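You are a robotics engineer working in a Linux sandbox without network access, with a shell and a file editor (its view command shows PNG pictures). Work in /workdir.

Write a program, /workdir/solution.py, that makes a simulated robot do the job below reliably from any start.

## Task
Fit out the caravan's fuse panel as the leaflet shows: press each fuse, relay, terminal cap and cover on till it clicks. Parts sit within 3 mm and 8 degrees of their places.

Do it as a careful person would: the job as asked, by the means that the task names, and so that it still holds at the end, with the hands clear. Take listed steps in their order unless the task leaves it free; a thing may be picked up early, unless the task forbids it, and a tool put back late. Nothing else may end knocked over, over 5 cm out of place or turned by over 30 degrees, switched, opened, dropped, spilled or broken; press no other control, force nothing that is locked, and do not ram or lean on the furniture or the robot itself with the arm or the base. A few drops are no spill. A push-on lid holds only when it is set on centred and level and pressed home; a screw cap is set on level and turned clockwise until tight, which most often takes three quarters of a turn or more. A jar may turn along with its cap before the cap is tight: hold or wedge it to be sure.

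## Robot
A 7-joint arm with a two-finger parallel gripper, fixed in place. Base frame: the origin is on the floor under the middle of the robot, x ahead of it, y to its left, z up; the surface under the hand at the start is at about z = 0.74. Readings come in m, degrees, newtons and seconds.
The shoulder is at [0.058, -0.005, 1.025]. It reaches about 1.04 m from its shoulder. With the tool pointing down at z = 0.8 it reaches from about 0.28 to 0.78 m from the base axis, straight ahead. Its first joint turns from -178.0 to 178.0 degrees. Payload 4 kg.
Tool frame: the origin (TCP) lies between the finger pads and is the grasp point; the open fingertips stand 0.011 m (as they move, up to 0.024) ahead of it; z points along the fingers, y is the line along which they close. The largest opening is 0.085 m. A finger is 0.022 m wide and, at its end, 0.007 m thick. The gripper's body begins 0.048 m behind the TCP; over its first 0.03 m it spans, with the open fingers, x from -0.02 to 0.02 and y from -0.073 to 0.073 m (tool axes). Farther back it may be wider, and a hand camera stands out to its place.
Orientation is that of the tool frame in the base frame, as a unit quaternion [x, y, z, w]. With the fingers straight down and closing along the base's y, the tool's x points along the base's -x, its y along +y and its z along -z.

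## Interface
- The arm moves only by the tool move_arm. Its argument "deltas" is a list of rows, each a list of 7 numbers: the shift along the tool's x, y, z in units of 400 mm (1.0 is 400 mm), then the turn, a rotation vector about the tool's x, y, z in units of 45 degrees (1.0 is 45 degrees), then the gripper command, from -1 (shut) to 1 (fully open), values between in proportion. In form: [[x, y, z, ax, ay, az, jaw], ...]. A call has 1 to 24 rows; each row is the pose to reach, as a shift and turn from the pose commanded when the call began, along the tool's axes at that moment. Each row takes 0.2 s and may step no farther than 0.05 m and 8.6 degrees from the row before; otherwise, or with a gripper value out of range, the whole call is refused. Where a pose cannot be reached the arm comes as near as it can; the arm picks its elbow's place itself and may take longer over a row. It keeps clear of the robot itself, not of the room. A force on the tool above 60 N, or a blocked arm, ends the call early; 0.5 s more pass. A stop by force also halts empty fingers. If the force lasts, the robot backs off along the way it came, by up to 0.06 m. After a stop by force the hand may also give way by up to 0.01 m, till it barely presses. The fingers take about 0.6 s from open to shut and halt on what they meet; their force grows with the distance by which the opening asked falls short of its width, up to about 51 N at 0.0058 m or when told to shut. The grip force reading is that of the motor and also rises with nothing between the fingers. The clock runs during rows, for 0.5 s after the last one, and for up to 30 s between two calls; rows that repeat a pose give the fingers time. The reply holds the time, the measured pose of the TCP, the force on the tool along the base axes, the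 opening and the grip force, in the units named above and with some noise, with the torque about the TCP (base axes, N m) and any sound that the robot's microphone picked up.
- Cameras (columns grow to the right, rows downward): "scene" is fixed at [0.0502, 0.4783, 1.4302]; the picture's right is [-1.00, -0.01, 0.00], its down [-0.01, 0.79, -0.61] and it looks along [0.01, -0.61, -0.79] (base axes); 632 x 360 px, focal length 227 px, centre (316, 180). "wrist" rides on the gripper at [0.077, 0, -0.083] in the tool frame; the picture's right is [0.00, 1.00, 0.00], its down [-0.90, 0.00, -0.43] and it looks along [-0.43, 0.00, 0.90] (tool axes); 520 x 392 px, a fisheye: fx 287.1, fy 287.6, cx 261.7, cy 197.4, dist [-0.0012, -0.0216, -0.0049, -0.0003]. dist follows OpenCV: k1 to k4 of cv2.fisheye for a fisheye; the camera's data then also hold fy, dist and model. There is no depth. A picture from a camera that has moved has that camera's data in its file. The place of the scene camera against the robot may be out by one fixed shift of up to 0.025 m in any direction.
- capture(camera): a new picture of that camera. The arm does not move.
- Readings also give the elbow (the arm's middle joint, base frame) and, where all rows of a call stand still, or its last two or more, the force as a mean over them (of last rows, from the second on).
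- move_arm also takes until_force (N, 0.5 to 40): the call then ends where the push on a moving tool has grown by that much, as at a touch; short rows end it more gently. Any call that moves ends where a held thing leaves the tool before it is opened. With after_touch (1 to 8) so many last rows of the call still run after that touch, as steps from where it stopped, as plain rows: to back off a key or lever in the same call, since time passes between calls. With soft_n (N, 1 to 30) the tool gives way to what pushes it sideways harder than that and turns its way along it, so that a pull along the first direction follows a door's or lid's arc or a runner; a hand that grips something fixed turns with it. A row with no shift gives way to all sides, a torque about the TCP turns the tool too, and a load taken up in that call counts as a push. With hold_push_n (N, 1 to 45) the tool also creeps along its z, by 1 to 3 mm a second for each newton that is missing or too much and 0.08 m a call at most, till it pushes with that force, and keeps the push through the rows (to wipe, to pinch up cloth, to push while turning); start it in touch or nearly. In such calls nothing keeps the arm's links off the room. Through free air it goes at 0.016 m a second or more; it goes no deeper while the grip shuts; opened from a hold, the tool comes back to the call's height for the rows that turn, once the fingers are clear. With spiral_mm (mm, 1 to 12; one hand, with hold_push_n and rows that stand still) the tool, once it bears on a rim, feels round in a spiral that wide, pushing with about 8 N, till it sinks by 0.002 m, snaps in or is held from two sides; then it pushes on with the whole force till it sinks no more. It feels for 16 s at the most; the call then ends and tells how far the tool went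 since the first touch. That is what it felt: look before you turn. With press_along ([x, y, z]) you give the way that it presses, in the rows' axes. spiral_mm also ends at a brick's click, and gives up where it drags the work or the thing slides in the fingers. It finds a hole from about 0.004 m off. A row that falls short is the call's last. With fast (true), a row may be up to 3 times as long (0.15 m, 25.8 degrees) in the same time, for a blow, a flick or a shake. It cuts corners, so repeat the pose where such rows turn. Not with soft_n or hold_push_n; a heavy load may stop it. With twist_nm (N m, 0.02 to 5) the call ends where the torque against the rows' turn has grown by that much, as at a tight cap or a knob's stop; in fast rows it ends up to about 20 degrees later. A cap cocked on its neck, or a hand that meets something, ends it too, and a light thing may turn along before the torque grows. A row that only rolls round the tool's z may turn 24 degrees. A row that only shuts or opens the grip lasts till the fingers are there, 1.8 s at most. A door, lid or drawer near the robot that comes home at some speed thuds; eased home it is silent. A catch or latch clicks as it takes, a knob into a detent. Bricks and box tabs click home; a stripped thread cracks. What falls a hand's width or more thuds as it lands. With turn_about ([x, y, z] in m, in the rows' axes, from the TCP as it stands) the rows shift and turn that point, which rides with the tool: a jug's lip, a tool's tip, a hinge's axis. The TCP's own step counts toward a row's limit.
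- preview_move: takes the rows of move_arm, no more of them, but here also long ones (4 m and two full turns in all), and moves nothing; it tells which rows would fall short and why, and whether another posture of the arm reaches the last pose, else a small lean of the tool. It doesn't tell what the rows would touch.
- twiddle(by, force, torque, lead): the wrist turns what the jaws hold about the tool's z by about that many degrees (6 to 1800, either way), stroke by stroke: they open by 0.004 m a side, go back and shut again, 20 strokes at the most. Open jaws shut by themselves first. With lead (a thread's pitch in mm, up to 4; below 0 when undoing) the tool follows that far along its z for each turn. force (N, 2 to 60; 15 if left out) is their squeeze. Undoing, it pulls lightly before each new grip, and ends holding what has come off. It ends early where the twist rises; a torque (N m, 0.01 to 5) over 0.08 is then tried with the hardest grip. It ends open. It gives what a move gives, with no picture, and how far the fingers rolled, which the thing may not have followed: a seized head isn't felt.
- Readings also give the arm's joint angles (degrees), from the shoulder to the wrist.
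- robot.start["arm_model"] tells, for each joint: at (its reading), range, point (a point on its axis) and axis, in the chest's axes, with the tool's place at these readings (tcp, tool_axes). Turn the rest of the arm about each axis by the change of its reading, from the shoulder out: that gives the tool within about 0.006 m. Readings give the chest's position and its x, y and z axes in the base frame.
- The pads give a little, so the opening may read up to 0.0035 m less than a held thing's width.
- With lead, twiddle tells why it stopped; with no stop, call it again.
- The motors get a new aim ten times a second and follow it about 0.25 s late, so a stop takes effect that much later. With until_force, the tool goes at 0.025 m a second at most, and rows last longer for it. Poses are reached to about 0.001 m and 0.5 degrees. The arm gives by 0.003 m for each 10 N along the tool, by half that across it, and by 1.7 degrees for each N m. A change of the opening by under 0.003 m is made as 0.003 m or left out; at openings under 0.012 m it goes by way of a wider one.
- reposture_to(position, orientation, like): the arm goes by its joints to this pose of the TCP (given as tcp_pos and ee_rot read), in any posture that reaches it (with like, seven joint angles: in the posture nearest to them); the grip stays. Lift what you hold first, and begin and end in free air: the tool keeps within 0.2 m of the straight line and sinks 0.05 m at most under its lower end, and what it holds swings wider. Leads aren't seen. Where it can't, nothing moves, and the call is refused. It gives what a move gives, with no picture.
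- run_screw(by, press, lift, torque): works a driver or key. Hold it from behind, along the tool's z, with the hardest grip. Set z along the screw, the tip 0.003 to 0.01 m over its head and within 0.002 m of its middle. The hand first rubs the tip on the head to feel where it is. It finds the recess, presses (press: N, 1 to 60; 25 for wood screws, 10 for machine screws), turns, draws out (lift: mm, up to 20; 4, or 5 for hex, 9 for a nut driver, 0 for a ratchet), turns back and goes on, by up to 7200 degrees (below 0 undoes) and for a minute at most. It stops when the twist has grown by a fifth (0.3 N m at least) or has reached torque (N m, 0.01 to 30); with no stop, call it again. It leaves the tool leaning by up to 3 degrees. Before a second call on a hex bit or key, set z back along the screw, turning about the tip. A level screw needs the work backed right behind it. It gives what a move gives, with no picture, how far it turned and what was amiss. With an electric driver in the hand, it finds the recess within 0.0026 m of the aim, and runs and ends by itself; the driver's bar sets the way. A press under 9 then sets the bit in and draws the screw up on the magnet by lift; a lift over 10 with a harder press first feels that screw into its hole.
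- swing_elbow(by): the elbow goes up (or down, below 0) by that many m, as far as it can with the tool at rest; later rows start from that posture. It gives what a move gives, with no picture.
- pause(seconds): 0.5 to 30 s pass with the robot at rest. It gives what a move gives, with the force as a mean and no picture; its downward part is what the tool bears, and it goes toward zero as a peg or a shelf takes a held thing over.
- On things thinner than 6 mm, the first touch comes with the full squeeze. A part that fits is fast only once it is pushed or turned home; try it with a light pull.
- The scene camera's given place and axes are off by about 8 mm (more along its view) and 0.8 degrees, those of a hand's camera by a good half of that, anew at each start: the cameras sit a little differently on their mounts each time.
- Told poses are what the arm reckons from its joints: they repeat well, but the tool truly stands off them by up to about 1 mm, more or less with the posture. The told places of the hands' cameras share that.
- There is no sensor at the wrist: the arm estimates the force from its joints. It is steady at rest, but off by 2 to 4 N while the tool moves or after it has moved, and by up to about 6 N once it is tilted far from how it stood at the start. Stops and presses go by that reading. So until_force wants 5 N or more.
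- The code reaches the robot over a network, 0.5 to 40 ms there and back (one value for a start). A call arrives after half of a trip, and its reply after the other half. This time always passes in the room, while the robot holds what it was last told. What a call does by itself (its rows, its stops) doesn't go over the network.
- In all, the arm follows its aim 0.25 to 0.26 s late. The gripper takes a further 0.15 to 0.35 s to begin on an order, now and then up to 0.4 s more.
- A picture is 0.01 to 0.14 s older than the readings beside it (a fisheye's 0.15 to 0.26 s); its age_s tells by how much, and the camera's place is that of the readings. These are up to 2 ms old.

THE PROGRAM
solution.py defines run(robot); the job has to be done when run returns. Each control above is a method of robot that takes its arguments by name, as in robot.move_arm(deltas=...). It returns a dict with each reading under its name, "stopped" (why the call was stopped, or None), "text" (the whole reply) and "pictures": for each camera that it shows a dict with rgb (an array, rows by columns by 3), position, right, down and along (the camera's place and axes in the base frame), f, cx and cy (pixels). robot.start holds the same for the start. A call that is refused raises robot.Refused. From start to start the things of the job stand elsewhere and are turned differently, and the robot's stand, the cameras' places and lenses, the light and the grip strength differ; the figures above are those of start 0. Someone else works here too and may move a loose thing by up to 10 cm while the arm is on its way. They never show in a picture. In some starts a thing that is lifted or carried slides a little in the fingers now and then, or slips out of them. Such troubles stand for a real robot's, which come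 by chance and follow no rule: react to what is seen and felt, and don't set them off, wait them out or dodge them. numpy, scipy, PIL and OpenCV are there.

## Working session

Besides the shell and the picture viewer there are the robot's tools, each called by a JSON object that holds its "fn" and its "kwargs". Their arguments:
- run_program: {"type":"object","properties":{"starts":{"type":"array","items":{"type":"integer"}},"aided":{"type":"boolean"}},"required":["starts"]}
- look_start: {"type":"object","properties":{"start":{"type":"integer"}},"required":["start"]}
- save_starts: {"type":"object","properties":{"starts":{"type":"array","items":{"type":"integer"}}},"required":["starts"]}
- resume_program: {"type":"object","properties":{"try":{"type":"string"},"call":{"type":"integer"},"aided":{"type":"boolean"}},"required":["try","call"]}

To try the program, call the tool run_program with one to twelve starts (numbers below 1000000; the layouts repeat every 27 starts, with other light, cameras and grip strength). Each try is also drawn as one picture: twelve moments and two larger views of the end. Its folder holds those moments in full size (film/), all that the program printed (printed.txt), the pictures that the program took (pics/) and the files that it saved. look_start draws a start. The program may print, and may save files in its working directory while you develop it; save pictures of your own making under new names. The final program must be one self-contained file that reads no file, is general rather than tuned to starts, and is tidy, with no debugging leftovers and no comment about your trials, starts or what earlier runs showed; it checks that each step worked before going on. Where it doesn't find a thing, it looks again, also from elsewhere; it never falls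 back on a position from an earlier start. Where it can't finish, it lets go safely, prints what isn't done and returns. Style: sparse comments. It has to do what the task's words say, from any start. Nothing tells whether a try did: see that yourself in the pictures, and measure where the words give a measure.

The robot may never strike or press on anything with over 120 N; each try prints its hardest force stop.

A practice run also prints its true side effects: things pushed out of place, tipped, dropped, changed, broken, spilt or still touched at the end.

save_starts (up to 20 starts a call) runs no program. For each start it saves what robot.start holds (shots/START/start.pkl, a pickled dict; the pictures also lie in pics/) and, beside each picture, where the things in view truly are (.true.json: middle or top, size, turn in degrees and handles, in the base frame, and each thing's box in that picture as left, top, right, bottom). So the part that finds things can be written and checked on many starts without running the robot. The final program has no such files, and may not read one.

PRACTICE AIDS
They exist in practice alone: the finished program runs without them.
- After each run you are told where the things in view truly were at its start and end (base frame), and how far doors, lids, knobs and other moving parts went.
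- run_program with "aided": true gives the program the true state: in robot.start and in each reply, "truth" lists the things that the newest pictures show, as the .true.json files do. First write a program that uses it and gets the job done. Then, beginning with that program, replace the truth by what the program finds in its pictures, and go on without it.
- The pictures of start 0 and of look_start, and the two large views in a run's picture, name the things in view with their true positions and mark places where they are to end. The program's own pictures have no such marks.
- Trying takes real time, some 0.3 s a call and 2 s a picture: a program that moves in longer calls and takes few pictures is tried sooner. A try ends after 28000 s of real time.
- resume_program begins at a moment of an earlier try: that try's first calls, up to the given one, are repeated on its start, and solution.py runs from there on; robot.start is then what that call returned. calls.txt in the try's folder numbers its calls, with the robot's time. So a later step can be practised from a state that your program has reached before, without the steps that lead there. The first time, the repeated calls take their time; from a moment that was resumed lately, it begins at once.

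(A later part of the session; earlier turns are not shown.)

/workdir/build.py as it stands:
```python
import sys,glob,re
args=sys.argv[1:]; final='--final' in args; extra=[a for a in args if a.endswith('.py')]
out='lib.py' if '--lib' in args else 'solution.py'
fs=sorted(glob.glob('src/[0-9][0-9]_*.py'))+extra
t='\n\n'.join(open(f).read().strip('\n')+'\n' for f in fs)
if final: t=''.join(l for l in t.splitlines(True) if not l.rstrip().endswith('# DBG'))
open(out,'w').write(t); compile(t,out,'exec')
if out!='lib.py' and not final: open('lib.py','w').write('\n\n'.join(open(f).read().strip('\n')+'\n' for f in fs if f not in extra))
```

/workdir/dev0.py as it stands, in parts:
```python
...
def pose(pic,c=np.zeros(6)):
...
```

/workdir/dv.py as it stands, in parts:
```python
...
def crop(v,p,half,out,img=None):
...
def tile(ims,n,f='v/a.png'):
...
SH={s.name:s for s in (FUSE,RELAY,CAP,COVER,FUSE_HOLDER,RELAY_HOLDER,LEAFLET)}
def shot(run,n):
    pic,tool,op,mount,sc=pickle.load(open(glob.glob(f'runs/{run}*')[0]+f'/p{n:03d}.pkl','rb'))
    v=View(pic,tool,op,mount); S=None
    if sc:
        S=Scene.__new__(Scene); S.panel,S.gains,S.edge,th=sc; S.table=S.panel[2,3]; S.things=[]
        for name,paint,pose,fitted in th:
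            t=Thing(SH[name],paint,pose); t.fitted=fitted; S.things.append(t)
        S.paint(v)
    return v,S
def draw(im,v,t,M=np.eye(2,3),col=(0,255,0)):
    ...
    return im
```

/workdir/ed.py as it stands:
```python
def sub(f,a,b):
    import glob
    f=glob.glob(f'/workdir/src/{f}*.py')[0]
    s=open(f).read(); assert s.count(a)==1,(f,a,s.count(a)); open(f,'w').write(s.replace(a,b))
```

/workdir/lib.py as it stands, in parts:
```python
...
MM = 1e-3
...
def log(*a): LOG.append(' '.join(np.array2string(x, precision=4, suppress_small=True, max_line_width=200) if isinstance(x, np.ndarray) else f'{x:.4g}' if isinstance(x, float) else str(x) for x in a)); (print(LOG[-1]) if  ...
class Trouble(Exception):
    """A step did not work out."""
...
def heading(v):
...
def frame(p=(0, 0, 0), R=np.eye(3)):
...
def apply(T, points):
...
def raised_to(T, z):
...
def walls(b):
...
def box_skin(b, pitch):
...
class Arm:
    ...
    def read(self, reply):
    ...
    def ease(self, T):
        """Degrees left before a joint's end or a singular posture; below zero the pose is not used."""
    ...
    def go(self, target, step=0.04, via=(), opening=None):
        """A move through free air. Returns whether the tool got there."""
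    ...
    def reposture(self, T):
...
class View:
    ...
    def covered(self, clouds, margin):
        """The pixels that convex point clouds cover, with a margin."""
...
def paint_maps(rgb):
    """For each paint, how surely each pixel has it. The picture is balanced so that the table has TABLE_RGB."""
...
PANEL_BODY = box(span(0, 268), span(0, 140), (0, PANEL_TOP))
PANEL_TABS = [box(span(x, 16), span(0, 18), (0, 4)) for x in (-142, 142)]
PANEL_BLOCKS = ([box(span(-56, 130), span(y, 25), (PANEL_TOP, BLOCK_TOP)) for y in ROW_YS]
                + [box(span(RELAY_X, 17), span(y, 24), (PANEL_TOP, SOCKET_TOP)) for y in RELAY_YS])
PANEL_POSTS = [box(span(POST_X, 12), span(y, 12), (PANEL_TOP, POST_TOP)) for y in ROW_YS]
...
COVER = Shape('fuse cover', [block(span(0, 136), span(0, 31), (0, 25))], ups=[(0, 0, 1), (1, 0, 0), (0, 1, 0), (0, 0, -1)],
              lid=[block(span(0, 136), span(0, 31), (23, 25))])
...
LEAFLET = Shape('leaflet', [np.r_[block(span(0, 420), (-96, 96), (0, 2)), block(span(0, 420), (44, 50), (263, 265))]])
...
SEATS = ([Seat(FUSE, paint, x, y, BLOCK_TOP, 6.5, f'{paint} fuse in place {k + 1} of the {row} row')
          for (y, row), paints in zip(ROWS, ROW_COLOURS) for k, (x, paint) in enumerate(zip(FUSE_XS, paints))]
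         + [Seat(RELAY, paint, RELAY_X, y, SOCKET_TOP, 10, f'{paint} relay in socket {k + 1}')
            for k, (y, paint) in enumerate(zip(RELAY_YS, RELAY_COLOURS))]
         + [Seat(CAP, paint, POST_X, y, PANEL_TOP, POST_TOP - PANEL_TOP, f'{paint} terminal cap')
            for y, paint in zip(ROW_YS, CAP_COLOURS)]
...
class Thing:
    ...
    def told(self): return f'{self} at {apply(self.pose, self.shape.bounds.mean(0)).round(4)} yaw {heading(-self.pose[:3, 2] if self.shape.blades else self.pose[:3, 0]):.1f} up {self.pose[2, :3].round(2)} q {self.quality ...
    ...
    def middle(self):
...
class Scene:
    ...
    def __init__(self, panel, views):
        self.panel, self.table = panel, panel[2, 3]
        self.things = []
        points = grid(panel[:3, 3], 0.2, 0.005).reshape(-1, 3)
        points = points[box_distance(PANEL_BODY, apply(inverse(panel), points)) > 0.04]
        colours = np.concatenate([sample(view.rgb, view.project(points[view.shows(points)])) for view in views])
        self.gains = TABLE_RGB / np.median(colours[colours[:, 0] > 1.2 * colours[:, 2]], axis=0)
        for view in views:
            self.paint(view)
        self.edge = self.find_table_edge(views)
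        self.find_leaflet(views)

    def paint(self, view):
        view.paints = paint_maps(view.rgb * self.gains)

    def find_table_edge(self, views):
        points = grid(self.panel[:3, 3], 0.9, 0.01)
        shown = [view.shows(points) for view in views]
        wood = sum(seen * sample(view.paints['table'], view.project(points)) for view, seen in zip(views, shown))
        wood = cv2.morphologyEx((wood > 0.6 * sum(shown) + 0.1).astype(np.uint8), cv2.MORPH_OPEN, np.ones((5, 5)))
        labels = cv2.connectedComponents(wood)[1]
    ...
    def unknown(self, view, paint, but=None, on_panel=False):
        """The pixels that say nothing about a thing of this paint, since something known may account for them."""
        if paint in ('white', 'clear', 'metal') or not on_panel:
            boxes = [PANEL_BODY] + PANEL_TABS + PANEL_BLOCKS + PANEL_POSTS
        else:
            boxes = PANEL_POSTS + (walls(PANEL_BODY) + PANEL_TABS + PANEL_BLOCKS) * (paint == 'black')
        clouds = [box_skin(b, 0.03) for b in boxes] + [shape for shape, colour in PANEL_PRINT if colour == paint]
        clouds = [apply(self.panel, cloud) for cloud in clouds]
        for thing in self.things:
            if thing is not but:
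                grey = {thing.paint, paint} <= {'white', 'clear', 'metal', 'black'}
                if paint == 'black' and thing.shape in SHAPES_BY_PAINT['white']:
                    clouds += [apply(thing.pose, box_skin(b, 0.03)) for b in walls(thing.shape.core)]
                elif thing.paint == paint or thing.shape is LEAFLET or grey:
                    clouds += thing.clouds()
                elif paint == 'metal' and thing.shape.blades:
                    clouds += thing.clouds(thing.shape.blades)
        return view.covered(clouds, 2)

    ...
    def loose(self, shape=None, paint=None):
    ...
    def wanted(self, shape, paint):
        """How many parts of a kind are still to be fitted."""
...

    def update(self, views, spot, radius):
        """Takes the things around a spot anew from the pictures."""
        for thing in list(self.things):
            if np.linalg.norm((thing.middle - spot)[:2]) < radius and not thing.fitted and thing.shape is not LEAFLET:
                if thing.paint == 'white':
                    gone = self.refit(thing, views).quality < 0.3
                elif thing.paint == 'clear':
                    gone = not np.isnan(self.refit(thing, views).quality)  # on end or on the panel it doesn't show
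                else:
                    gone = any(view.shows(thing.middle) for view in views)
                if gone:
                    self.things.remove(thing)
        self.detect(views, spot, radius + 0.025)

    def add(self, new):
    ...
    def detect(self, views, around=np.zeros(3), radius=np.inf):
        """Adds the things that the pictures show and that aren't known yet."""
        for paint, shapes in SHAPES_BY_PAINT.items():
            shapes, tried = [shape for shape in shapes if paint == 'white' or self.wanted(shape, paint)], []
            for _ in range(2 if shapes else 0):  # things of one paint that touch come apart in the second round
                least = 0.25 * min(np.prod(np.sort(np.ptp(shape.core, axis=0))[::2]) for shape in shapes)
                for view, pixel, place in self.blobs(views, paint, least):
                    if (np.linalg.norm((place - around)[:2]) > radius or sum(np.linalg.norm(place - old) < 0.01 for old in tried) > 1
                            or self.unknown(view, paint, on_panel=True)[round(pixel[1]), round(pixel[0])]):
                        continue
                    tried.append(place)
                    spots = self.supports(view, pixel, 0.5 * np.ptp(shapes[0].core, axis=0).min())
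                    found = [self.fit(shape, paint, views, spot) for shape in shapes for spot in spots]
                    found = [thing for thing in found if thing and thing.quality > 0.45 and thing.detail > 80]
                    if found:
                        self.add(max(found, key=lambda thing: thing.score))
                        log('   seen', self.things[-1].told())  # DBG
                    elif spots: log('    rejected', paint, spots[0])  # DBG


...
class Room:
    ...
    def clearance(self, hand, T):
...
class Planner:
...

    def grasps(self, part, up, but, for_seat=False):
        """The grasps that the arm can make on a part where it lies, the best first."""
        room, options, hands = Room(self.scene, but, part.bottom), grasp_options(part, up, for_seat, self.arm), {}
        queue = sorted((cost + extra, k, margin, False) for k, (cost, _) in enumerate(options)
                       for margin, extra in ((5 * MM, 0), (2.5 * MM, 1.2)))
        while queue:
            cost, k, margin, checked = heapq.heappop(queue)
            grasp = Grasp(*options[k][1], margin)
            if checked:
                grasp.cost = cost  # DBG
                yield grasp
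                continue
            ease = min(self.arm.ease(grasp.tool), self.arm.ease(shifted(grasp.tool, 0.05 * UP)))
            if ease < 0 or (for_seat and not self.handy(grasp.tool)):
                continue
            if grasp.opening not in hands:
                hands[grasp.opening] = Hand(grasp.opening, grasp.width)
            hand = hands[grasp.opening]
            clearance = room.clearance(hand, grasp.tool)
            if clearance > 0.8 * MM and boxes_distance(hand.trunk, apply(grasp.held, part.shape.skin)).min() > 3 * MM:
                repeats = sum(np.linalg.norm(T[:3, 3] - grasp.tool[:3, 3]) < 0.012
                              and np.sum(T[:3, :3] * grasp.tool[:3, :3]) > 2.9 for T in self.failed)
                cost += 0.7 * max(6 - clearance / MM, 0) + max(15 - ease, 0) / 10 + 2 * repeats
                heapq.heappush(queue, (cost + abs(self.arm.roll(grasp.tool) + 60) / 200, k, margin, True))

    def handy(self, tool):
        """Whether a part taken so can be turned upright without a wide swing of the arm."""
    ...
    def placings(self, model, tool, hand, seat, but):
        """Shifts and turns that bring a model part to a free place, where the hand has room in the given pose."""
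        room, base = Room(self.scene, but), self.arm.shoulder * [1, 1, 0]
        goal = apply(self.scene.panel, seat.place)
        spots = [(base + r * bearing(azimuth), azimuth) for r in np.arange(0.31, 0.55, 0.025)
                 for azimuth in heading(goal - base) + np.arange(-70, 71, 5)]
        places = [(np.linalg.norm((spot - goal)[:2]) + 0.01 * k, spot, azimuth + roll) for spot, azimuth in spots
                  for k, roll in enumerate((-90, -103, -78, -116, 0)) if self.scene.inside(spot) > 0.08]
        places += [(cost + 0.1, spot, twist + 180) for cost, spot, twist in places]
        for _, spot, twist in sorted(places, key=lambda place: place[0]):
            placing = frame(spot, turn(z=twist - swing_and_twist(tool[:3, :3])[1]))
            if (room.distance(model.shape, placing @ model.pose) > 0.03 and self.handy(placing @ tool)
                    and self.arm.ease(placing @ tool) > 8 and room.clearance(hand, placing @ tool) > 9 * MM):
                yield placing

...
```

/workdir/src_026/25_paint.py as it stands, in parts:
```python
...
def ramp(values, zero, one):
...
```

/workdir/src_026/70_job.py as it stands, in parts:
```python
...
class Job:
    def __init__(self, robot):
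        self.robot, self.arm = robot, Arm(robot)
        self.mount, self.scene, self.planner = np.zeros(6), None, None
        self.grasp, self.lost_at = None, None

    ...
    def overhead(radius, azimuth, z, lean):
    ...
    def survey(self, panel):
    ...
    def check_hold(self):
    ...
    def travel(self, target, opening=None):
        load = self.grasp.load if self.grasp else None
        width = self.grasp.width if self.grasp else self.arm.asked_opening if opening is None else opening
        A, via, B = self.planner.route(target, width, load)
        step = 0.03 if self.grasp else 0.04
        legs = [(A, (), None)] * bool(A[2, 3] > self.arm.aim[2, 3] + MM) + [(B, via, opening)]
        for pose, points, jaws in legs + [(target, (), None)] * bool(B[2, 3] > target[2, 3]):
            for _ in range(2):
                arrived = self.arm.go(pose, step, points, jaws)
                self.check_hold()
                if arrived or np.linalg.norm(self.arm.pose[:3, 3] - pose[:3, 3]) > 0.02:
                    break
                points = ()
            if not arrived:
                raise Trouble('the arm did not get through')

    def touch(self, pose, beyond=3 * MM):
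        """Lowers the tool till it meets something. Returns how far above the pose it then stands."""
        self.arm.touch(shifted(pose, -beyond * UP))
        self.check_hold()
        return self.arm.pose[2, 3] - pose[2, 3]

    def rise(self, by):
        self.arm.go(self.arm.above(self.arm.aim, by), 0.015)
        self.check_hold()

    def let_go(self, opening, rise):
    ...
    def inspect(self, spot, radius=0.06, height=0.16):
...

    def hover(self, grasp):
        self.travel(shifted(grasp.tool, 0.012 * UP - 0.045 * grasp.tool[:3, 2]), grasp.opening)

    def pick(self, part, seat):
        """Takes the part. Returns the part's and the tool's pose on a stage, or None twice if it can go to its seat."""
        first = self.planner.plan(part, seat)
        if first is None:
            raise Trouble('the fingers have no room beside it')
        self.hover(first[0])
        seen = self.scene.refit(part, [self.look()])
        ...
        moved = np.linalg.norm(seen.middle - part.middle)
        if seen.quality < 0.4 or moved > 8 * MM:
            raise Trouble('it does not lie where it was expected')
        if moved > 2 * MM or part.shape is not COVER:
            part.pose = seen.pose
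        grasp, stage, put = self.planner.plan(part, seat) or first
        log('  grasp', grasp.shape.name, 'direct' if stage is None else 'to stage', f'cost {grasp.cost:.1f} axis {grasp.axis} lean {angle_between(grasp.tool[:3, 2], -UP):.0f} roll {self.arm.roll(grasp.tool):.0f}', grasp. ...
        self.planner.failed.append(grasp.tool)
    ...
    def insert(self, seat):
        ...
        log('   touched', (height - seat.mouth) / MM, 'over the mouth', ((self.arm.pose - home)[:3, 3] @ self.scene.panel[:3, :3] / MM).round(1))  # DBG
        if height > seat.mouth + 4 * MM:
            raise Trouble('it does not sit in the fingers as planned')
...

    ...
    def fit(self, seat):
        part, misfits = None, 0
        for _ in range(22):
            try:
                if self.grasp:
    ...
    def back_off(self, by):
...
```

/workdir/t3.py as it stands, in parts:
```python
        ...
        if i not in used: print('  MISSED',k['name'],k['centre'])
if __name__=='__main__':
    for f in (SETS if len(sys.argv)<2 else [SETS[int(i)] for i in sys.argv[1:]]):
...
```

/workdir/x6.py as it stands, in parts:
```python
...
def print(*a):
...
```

View /workdir/v/a.png

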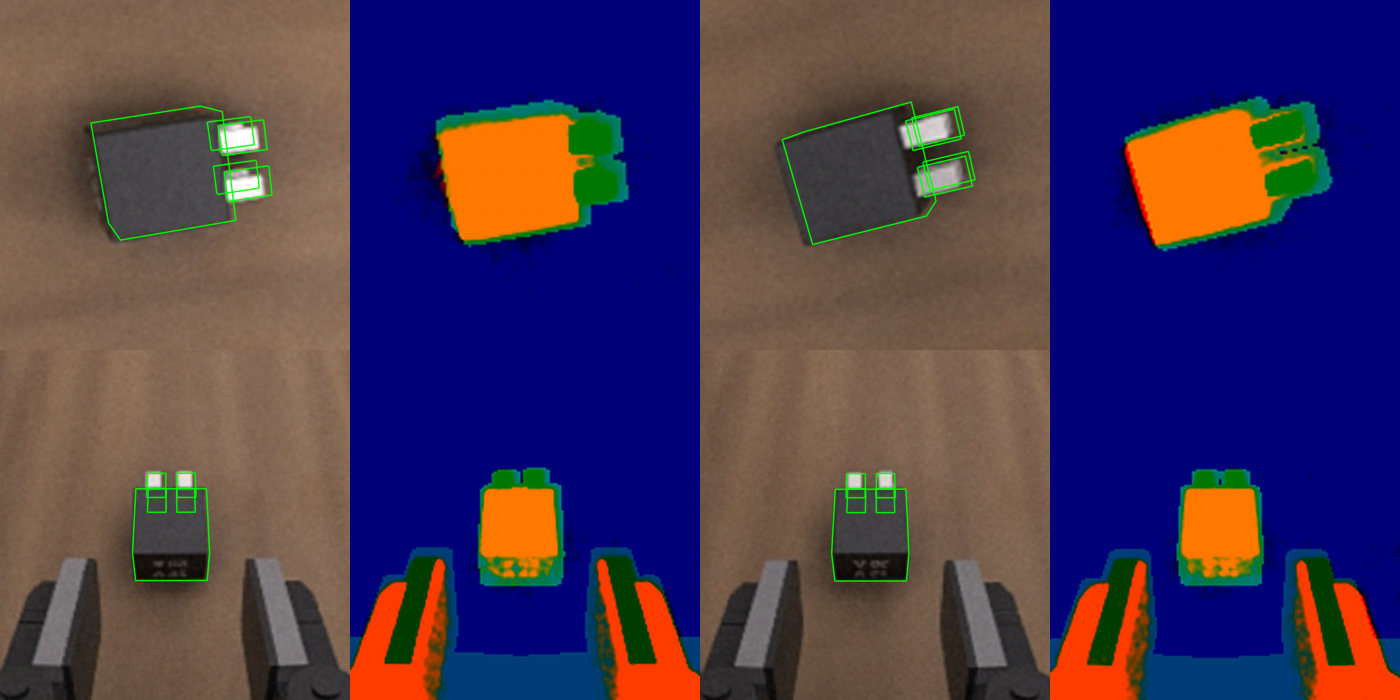

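```bash
cd /workdir
python3 - <<'E'
from ed import sub
# --- repeated failed grasps are dropped
sub('60','''    def grasps(self, part, up, but, for_seat=False):''','''    def repeats(self, tool):
        """How often much the same grasp has failed."""
        return sum(np.linalg.norm(T[:3, 3] - tool[:3, 3]) < 0.012 and np.sum(T[:3, :3] * tool[:3, :3]) > 2.9
                   for T in self.failed)

    def grasps(self, part, up, but, for_seat=False):''')
sub('60','''            if ease < 0 or (for_seat and not self.handy(grasp.tool)):''','''            repeats = self.repeats(grasp.tool)
            if ease < 0 or repeats > 1 or (for_seat and not self.handy(grasp.tool)):''')
sub('60','''                repeats = sum(np.linalg.norm(T[:3, 3] - grasp.tool[:3, 3]) < 0.012
                              and np.sum(T[:3, :3] * grasp.tool[:3, :3]) > 2.9 for T in self.failed)
''','')
sub('60','''                    and self.arm.ease(placing @ tool) > 8 and room.clearance(hand, placing @ tool) > 9 * MM):''',
'''                    and self.arm.ease(placing @ tool) > 8 and room.clearance(hand, placing @ tool) > 9 * MM
                    and all(np.linalg.norm((T - placing @ tool)[:2, 3]) > 0.04 for T in self.failed)):''')
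sub('70','''        if first is None:
            raise''','''        if first is None:
            self.planner.failed.clear()
            raise''')
sub('70','''        part, misfits = None, 0
''','''        part, misfits = None, 0
        self.planner.failed.clear()
''')
# --- hover refit: believe a second sighting
sub('70','''        if seen.quality < 0.4 or moved > 8 * MM:
            raise Trouble('it does not lie where it was expected')
        if moved > 2 * MM or part.shape is not COVER:
''','''        if seen.quality < 0.4 or moved > 8 * MM:
            self.missed_at, before = part.middle, self.missed_at
            if before is None or np.linalg.norm(before - part.middle) > 2.5 * MM:  # else it was found there again
                raise Trouble('it does not lie where it was expected')
        elif moved > 2 * MM or part.shape is not COVER:
''')
sub('70','''self.grasp, self.lost_at = None, None''','''self.grasp, self.lost_at, self.missed_at = None, None, None''')
# --- blades that meet nothing point the wrong way
sub('70','''        if height > seat.mouth + 4 * MM:''','''        if height > seat.mouth + 4 * MM or (seat.shape.blades and height < 0.5 * MM):''')
# --- posture
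sub('70','''            if not arrived:
                raise Trouble('the arm did not get through')
''','''            if not arrived:
                self.regain_posture()
                raise Trouble('the arm did not get through')

    def regain_posture(self):
        """Takes the hand up and inward, and brings the arm into its usual posture there."""
        home = self.overhead(0.45, heading(self.arm.pose[:3, 3]), self.scene.table + 0.3, 10)
        self.back_off(0.025)
        for place in (raised_to(self.arm.pose, home[2, 3])[:3, 3], home[:3, 3]):
            self.arm.go(frame(place, self.arm.pose[:3, :3]))
        self.arm.reposture(home)
        self.check_hold()
''')
# --- hunches
sub('50','''        self.things = []
        points''','''        self.things, self.hunches = [], []
        points''')
sub('50','''        """Adds the things that the pictures show and that aren't known yet."""
''','''        """Adds the things that the pictures show and that aren't known yet. Poor matches are kept as hunches."""
        self.hunches = []
''')
sub('50','''                    found = [thing for thing in found if thing and thing.quality > 0.45 and thing.detail > 80]
                    if found:
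                        self.add(max(found, key=lambda thing: thing.score))
                        log('   seen', self.things[-1].told())  # DBG
                    elif spots: log('    rejected', paint, spots[0])  # DBG''','''                    found = [thing for thing in found if thing and thing.quality > -1 and thing.detail > 80]
                    good = [thing for thing in found if thing.quality > 0.45]
                    if good:
                        self.add(max(good, key=lambda thing: thing.score))
                        log('   seen', self.things[-1].told())  # DBG
                    else:
                        self.hunches += found
                        if paint != 'white': log('    rejected', paint, [(t.middle.round(3).tolist(), round(t.quality, 2)) for t in found])  # DBG''')
sub('50','''        view.paints = paint_maps(view.rgb * self.gains)
''','''        view.paints = paint_maps(view.rgb * self.gains)
        on_panel = view.covered([apply(self.panel, box_skin(PANEL_BODY, 0.03))], 0)
        brown = view.paints['table'] * cv2.erode(on_panel.astype(np.uint8), np.ones((5, 5)))
        view.paints['table'] -= brown
        for paint in ('orange', 'yellow'):  # in shade these look like the table
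            view.paints[paint] += 0.45 * brown
''')
E
sed -n '/def find(self, seat)/,/return None$/p' src/70_job.py | head -5; cat x6.py; cat e20.py
```

```text
    def find(self, seat):
        """A part for this seat, seen from close by."""
        def candidates():
            return self.scene.loose(seat.shape, seat.paint)

_insert, _look, _fit = Job.insert, Job.look, Job.fit
DROPS = (4, 8, 11, 12, 13, 14, 15, 16)
def truth(self, tag):
    r = self.robot.capture(camera='wrist').get('truth')
    r = r['things'] if isinstance(r, dict) else r
    for t in r or []:
        if tag in t['name'] and abs(t['centre'][2] - (0.781 if 'cover' in tag else 0)) >= 0: log('  TRUTH', t['name'], t['centre'], t['yaw'], t.get('tilt'), t['foot_top_z'])
def insert(self, seat):
    done = self.__dict__.setdefault('dropped', set()); k = SEATS.index(seat)
    if k in done or k not in DROPS:
        return _insert(self, seat)
    done.add(k)
    rnd = np.random.default_rng(int(abs(self.scene.panel[0, 3] * 1e7)) + len(done))
    home = self.planner.seated_tool(self.grasp, seat)
    goal = shifted(home, (seat.mouth + 0.015) * UP)
    start = self.arm.aim
    p = goal[:3, 3] + unit(start[:3, 3] - goal[:3, 3]) * rnd.uniform(0, 0.11) + np.r_[rnd.uniform(-0.02, 0.02, 2), 0]
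    tilt = rnd.uniform(0, 15) if seat.shape is COVER else rnd.uniform(5, 30)
    T = frame([*p[:2], goal[2, 3] + 0.022], turn(*(tilt * bearing(heading(p) - 90 + rnd.uniform(-60, 60)))) @ turn(z=rnd.uniform(-50, 50)) @ goal[:3, :3])
    self.travel(T)
    self.lost_at = apply(self.arm.pose @ self.grasp.held, self.grasp.shape.middle)
    log('  DROP', tilt, self.lost_at, apply(inverse(self.scene.panel), self.lost_at))
    self.grasp = None
    self.arm.asked_opening = 0.06
    d = 0.02 * bearing(rnd.uniform(0, 360)) + 0.004 * UP
    self.arm.send([shifted(T, k * d) for k in (0, 0.5, 1, 2)])
    if seat.shape is COVER and 'truth' in self.robot.start:
        self.back_off(0.025)
        for spot, height in ((self.lost_at, 0.19), (self.scene.panel[:3, 3], 0.24)):
            for pose in self.planner.viewpoints(np.array([*spot[:2], self.scene.table]), height):
                self.travel(pose, FULL_OPENING); self.arm.raise_elbow(); self.look()
        truth(self, 'cover')
    raise Slip('deliberate drop')
def fit(self, seat):
    if not _fit(self, seat):
        log('  FAILED', seat.name); print('FAILED', seat.name)
        self.leave(seat); self.lost_at = None
        if 'truth' in self.robot.start:
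            self.travel(self.overhead(0.5, heading(self.scene.panel[:3, 3]), 1.02, 15), FULL_OPENING); self.look(); truth(self, (seat.paint + ' ' if seat.paint != 'clear' else '') + seat.shape.name)
    return True
Job.insert, Job.fit = insert, fit
_print = print
def print(*a):
    if 'deliberate' not in a[0]: _print(*a)
from dv import *
ims=[]
for d in sorted(glob.glob('runs/023_start*')):
    run=d[5:]; n=len(glob.glob(d+'/p*.pkl')); v,S=shot(run,n)
    rgb=cv2.GaussianBlur(v.rgb*S.gains,(0,0),1.2); r,g,b=cv2.split(rgb)
    t=(b-r)
    def at(x,y,z): return sample(rgb,v.project(apply(S.panel,np.array([x,y,z])*MM))[None])[0].round().astype(int)
    w=at(30,22,28.3); 
    print(run,'gains',S.gains.round(2),'white',w,w[2]-w[0],'block+cover',(c:=at(-17,30,45)),c[2]-c[0],'cover rim',(c:=at(11,30,53)),c[2]-c[0])
    im=cv2.applyColorMap(np.clip((t-(w[2]-w[0]))*6+128,0,255).astype(np.uint8),cv2.COLORMAP_JET)[...,::-1]
    ims.append(np.ascontiguousarray(im[:,80:440]))
tile(ims,4)
```

```bash
cd /workdir && python3 - <<'E'
from ed import sub
import re
s=open('src/70_job.py').read()
a=s.index('    def find(self, seat):'); b=s.index('    def hover(self, grasp):')
s=s[:a]+'''    def look_for(self, seat, spot):
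        """The part for a seat that lies at a spot, or None. Where one is missing, a poor match will do for a few tries."""
        self.inspect(spot, 0.07)
        hunches = self.scene.hunches_for(seat)
        if self.scene.lacks(seat) and hunches and hunches[0].quality > 0 and len(self.planner.failed) < 6:
            self.scene.add(hunches[0])
        return self.scene.nearest(seat, spot, 0.04)

    def follow_hunches(self, seat):
        for hunch in self.scene.hunches_for(seat)[:3]:
            if self.scene.lacks(seat):
                self.look_for(seat, hunch.middle)

    def find(self, seat):
        """A part for this seat, seen from close by."""
        scene, surveys = self.scene, 0
        for _ in range(8):
            known = scene.nearest(seat, apply(scene.panel, seat.place))
            if self.lost_at is not None:
                spot, self.lost_at = self.lost_at, None
                part = self.look_for(seat, spot)
                if part:
                    return part
                if scene.lacks(seat):
                    self.inspect(spot, 0.17, 0.26)
                    self.follow_hunches(seat)
            elif known and (surveys or not scene.lacks(seat)):
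                self.lost_at = known.middle
            elif surveys < 2:
                surveys += 1
                scene.update(self.survey(scene.panel), scene.panel[:3, 3], 1.0)
                self.follow_hunches(seat)
                for thing in scene.loose(paint=seat.paint):
                    if len(scene.loose(thing.shape, thing.paint)) > scene.wanted(thing.shape, thing.paint):
                        self.inspect(thing.middle)  # from afar one shape may pass for another
        return None

'''+s[b:]
open('src/70_job.py','w').write(s)
sub('50','''    def update(self, views, spot, radius):''','''    def lacks(self, seat):
        return len(self.loose(seat.shape, seat.paint)) < self.wanted(seat.shape, seat.paint)

    def nearest(self, seat, spot, within=np.inf):
        """The loose part for a seat that lies nearest to a spot, or None."""
        parts = self.loose(seat.shape, seat.paint)
        distances = [np.linalg.norm((part.middle - spot)[:2]) for part in parts]
        return parts[np.argmin(distances)] if min(distances, default=within) < within else None

    def hunches_for(self, seat):
        """The poor matches for a seat in the last pictures, one for each place, the best first."""
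        kept = []
        for hunch in sorted(self.hunches, key=lambda hunch: -hunch.quality):
            if ((hunch.shape, hunch.paint) == (seat.shape, seat.paint)
                    and all(np.linalg.norm((hunch.middle - other.middle)[:2]) > 0.03 for other in kept)):
                kept.append(hunch)
        return kept

    def update(self, views, spot, radius):''')
E
python3 build.py --lib
python3 - <<'E'
import glob,re
for d in sorted(glob.glob('runs/025_*')):
    L=open(d+'/log.txt').read().splitlines(); idx=[i for i,l in enumerate(L) if l.startswith('SEAT')]+[len(L)]
    for k in (15,16):
        if k+1>=len(idx): continue
        S=L[idx[k]:idx[k+1]]; j=next((i for i,l in enumerate(S) if 'DROP' in l),None)
        if j is None: continue
        pics=[]; tr=[]
        for l in S[j+1:]:
            if 'picture' in l and not tr: pics.append(l.split()[1])
            if 'TRUTH' in l: tr.append(l.split('cover')[1])
            if 'TROUBLE' in l: break
        print(d[9:],k,'FAIL' if any('FAILED' in l for l in S) else 'ok',re.sub(r'\s+',' ',S[j])[5:],pics[:1],tr)
E
```

```text
start0 15 ok  9.937 [0.5932 0.0639 0.8258] [-0.0643 0.0428 0.0858] ['162'] [' [0.706, 0.069, 0.755] 89 90 [0.74, 0.771]']
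start0 16 ok  0.01917 [0.5399 0.1201 0.8251] [-0.1204 -0.0106 0.0851] ['185'] [' [0.58, 0.056, 0.781] -90 0 [0.768, 0.793]']
start1 15 ok  14.17 [ 0.6035 -0.3395 0.8254] [-0.1373 0.0668 0.0854] ['260'] [' [0.781, -0.275, 0.752] 51 0 [0.74, 0.765]']
start1 16 ok  1.522 [ 0.4692 -0.224 0.8257] [-0.1239 -0.1098 0.0857] ['290'] [' [0.47, -0.224, 0.752] 64 0 [0.74, 0.765]']
start14 15 ok  10.63 [0.5223 0.1252 0.8246] [-0.0747 -0.0273 0.0846] ['187'] [' [0.627, 0.467, 0.752] 86 0 [0.74, 0.765]']
start15 15 FAIL  0.31 [0.6238 0.1862 0.8253] [-0.0862 0.0231 0.0853] ['151'] [' [0.599, 0.186, 0.783] 88 90 [0.768, 0.799]']
start15 16 FAIL  9.783 [0.5375 0.1594 0.8254] [-0.0594 -0.0631 0.0854] ['226'] [' [0.595, 0.186, 0.783] 90 90 [0.768, 0.799]']
start18 15 ok  3.798 [0.5923 0.0715 0.825 ] [-0.1217 0.0424 0.085 ] ['189'] []
start18 16 ok  6.281 [0.5137 0.0611 0.8255] [-0.1112 -0.0362 0.0855] ['204'] []
start20 15 ok  8.138 [0.6152 0.0775 0.8258] [-0.127 0.0653 0.0858] ['271'] []
start20 16 FAIL  4.79 [0.5671 0.081 0.8255] [-0.1304 0.0172 0.0855] ['290'] [' [0.58, 0.006, 0.781] 90 0 [0.768, 0.793]']
start22 15 ok  7.02 [0.501 0.0302 0.8255] [-0.0797 -0.0495 0.0855] ['150'] [' [0.435, 0.084, 0.752] -137 180 [0.74, 0.765]']
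start22 16 ok  7.021 [0.5637 0.0584 0.8248] [-0.1079 0.0132 0.0848] ['169'] [' [0.58, 0.006, 0.781] -90 0 [0.768, 0.793]']
start40 15 ok  14.43 [0.5754 0.1242 0.8255] [-0.0743 0.0249 0.0855] ['171'] [' [0.64, 0.117, 0.782] -169 94 [0.74, 0.824]']
start40 16 ok  2.323 [0.5201 0.0966 0.8247] [-0.0467 -0.0304 0.0847] ['203'] [' [0.58, 0.106, 0.781] 90 0 [0.768, 0.793]']
start5 15 ok  1.431 [ 0.5818 -0.3384 0.8249] [-0.1218 0.0503 0.0849] ['165'] []
start5 16 ok  10.99 [ 0.4564 -0.3176 0.8246] [-0.0479 -0.053 0.0846] ['189'] [' [0.52, -0.371, 0.781] -135 0 [0.768, 0.793]']
start7 15 ok  10.39 [0.608 0.0409 0.8257] [-0.09 0.0575 0.0857] ['140'] [' [0.648, 0.321, 0.752] -32 0 [0.74, 0.765]']
```

```bash
cd /workdir && cat > e24.py <<'E'
from dv import *
CASES=[('0',185),('14',187),('15',151),('18',189),('18',204),('20',271),('20',290),('22',169),('40',171),('5',165),('5',189),('7',140)]
if __name__=='__main__':
    ims=[]
    for s,n in CASES:
        v,S=shot(f'025_start{s}',n)
        im,M=crop(v,apply(S.panel,[-0.07,0,0.03]),125,380); cv2.putText(im,f'{s}:{n}',(4,16),0,0.6,(0,255,0),2); ims.append(im)
    tile(ims,4)
E
python3 e24.py
```

```text
(no output)
```

View /workdir/v/a.png

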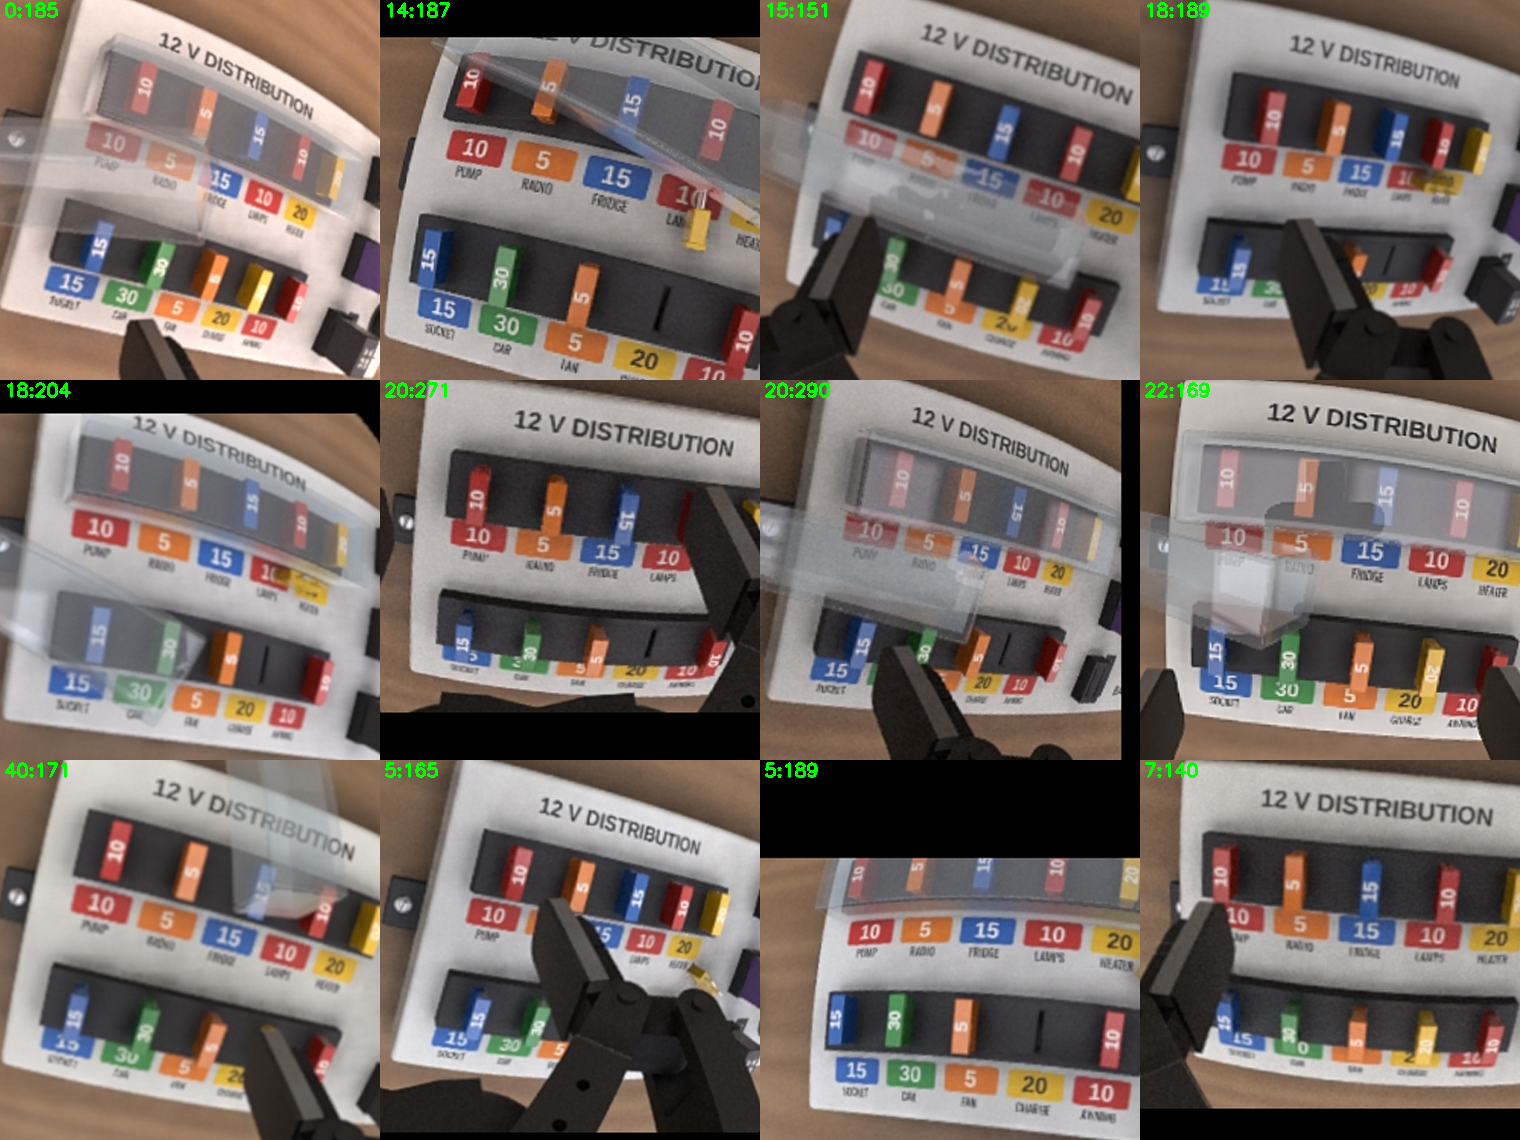

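```bash
cd /workdir && cp -r src src_tmp && python3 - <<'E'
from ed import sub
sub('50','''        self.things, self.hunches = [], []
''','''        self.things, self.hunches = [], []
        self.cover_astray = False
''')
sub('50','''        on_panel = view.covered([apply(self.panel, box_skin(PANEL_BODY, 0.03))], 0)
        brown = view.paints['table'] * cv2.erode(on_panel.astype(np.uint8), np.ones((5, 5)))
''','''        body, blocks = (view.covered([apply(self.panel, box_skin(b, 0.03)) for b in boxes], 0)
                        for boxes in ([PANEL_BODY], PANEL_BLOCKS))
        brown = view.paints['table'] * cv2.erode(body.astype(np.uint8), np.ones((5, 5)))
''')
sub('50','''            view.paints[paint] += 0.45 * brown
''','''            view.paints[paint] += 0.45 * brown
        if self.cover_astray and body.any():
            view.paints['clear'] = np.where(body, haze_map(view.rgb * self.gains, body & ~blocks, blocks), view.paints['clear'])
''')
sub('50','''        if paint in ('white', 'clear', 'metal') or not on_panel:
            boxes = [PANEL_BODY] + PANEL_TABS + PANEL_BLOCKS + PANEL_POSTS
''','''        haze = paint == 'clear' and self.cover_astray
        if haze:
            boxes = PANEL_POSTS + PANEL_TABS + [wall for b in [PANEL_BODY] + PANEL_BLOCKS for wall in walls(b)]
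        elif paint in ('white', 'clear', 'metal') or not on_panel:
            boxes = [PANEL_BODY] + PANEL_TABS + PANEL_BLOCKS + PANEL_POSTS
''')
sub('50','''if colour == paint]''','''if colour == paint or haze]''')
sub('50','''thing.shape is LEAFLET or grey:''','''thing.shape is LEAFLET or grey or haze:''')
open('src/25_paint.py','a').write('''

def haze_map(rgb, white, dark):
    """How surely a clear cover lies over the panel at each pixel: it tints white parts blue and lightens dark ones."""
    red, _, blue = cv2.split(cv2.GaussianBlur(rgb, (0, 0), 1.2))
    bright = white & (np.minimum(red, blue) > 0.8 * np.median(red[white | dark]))
    tint = (blue / np.percentile((blue / (red + 1))[bright], 35) - red) / (red + 60)
    return np.where(dark, ramp(blue, 80, 105), ramp(tint, 0.008, 0.028)).astype(np.float32)
''')
sub_='''S.panel,S.gains,S.edge,th=sc;'''
s=open('dv.py').read().replace("def shot(run,n):","def shot(run,n,astray=False):").replace("S.things=[]\n","S.things=[]; S.hunches=[]; S.cover_astray=astray\n"); open('dv.py','w').write(s)
E
python3 build.py --lib; cat > e25.py <<'E'
from dv import *
CASES=[('0',185),('14',187),('15',151),('18',204),('20',290),('22',169),('40',171),('20',271),('7',140),('5',165),('18',189),('1',290)]
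ims=[]
for s,n in CASES:
    v,S=shot(f'025_start{s}',n+2,True); S.things=[t for t in S.things if t.fitted or t.paint!='clear']
    u=S.unknown(v,'clear'); m=np.dstack([v.paints['clear']*255*~u*v.clear,u*70+(1-v.clear)*40,v.paints['table']*120]).astype(np.float32)
    p=apply(S.panel,[-0.05,0,0.03]); im,M=crop(v,p,170,260); cv2.putText(im,f'{s}:{n}',(4,16),0,0.6,(0,255,0),2); ims+=[im,crop(v,p,170,260,m)[0]]
tile(ims,6)
E
python3 e25.py
```

```text
(no output)
```

View /workdir/v/a.png

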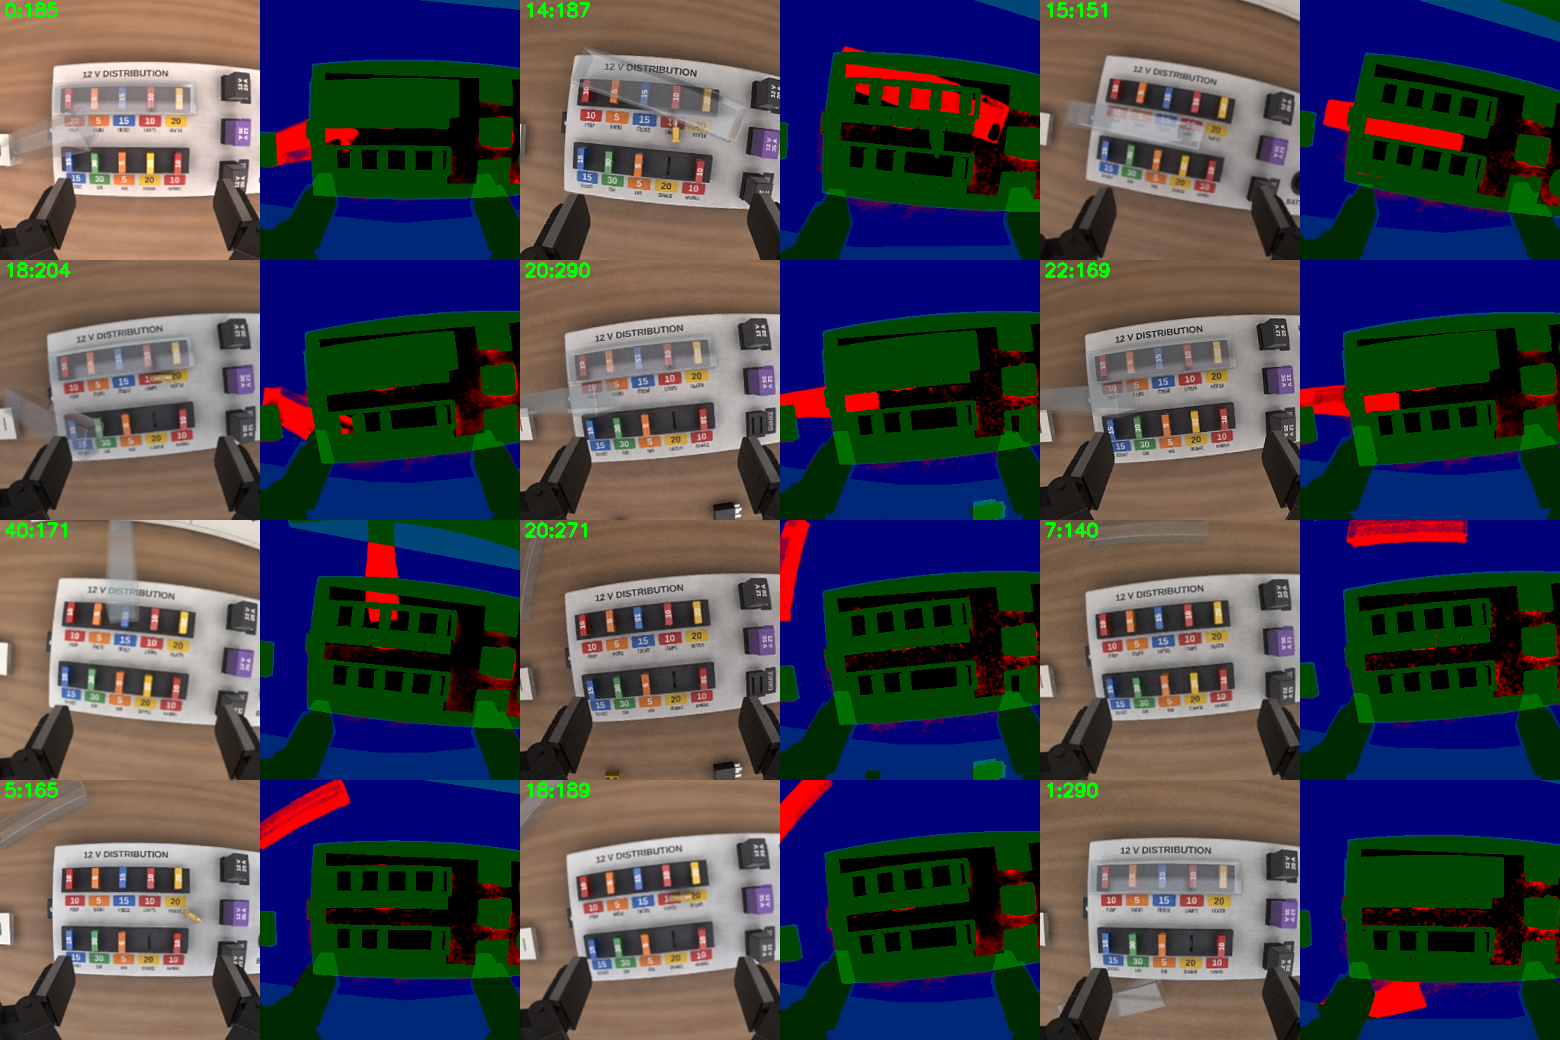

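```bash
cd /workdir && python3 - <<'E'
from ed import sub
sub('50','''        if haze:
            boxes = PANEL_POSTS + PANEL_TABS + [wall for b in [PANEL_BODY] + PANEL_BLOCKS for wall in walls(b)]
''','''        if haze:
            boxes = PANEL_POSTS + PANEL_TABS
''')
sub('25','''    return np.where(dark, ramp(blue, 80, 105), ramp(tint, 0.008, 0.028)).astype(np.float32)''',
'''    return np.where(dark, ramp(cv2.erode(blue, np.ones((3, 3))), 80, 105), ramp(tint, 0.014, 0.032)).astype(np.float32)''')
E
python3 build.py --lib; cat > e25.py <<'E'
from dv import *
import lib
CASES=[('0',185),('14',187),('15',151),('18',204),('20',290),('22',169),('40',171),('5',189),('7',140)]
off=int(sys.argv[1]) if len(sys.argv)>1 else 0
ims=[]
for s,n in CASES:
    VS=[shot(f'025_start{s}',n+off+k,True) for k in (0,1)]; S=VS[0][1]; V=[v for v,_ in VS]; S.things=[t for t in S.things if t.fitted or t.paint!='clear']
    U=[S.unknown(v,'clear') for v in V]
    lib.SHAPES_BY_PAINT={'clear':(COVER,)}; t0=time.time(); print(s,n); S.detect(V,S.panel[:3,3],0.3); print('   ',round(time.time()-t0,1),'s')
    for v,u in zip(V,U):
        m=np.dstack([v.paints['clear']*255*~u*v.clear,u*70+(1-v.clear)*40,v.paints['table']*120]).astype(np.float32)
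        p=apply(S.panel,[-0.08,0,0.03]); im,M=crop(v,p,190,260,None if v is V[0] else m); cv2.putText(im,f'{s}:{n}',(4,16),0,0.6,(0,255,0),2); ims+=[im]
        for t in S.loose(COVER): draw(im,v,t,M)
        for t in S.hunches_for(SEATS[-1])[:1]: draw(im,v,t,M,(255,255,0))
tile(ims,6)
E
python3 e25.py | cut -c1-160
```

```text
0 185
   seen clear fuse cover at [0.5394 0.1438 0.7808] yaw 100.0 up [0. 0. 1.] q 0.72 n 18800
    0.4 s
14 187
    0.0 s
15 151
   seen clear fuse cover at [0.6009 0.1855 0.7808] yaw 90.0 up [0. 0. 1.] q 0.89 n 17279
    0.1 s
18 204
   seen clear fuse cover at [0.5306 0.0924 0.7525] yaw 67.9 up [0. 0. 1.] q 0.94 n 16391
    0.1 s
20 290
   seen clear fuse cover at [0.5421 0.0893 0.7525] yaw 83.2 up [0. 0. 1.] q 0.93 n 17977
    0.1 s
22 169
    0.0 s
40 171
   seen clear fuse cover at [0.6407 0.1156 0.7808] yaw 7.8 up [0. 0. 1.] q 0.81 n 15239
    0.2 s
5 189
   seen clear fuse cover at [ 0.412  -0.2772  0.7525] yaw 63.8 up [0. 0. 1.] q 0.96 n 14826
    0.1 s
7 140
   seen clear fuse cover at [0.6919 0.0183 0.7525] yaw -96.6 up [ 0.  0. -1.] q 0.50 n 15126
    0.2 s
```

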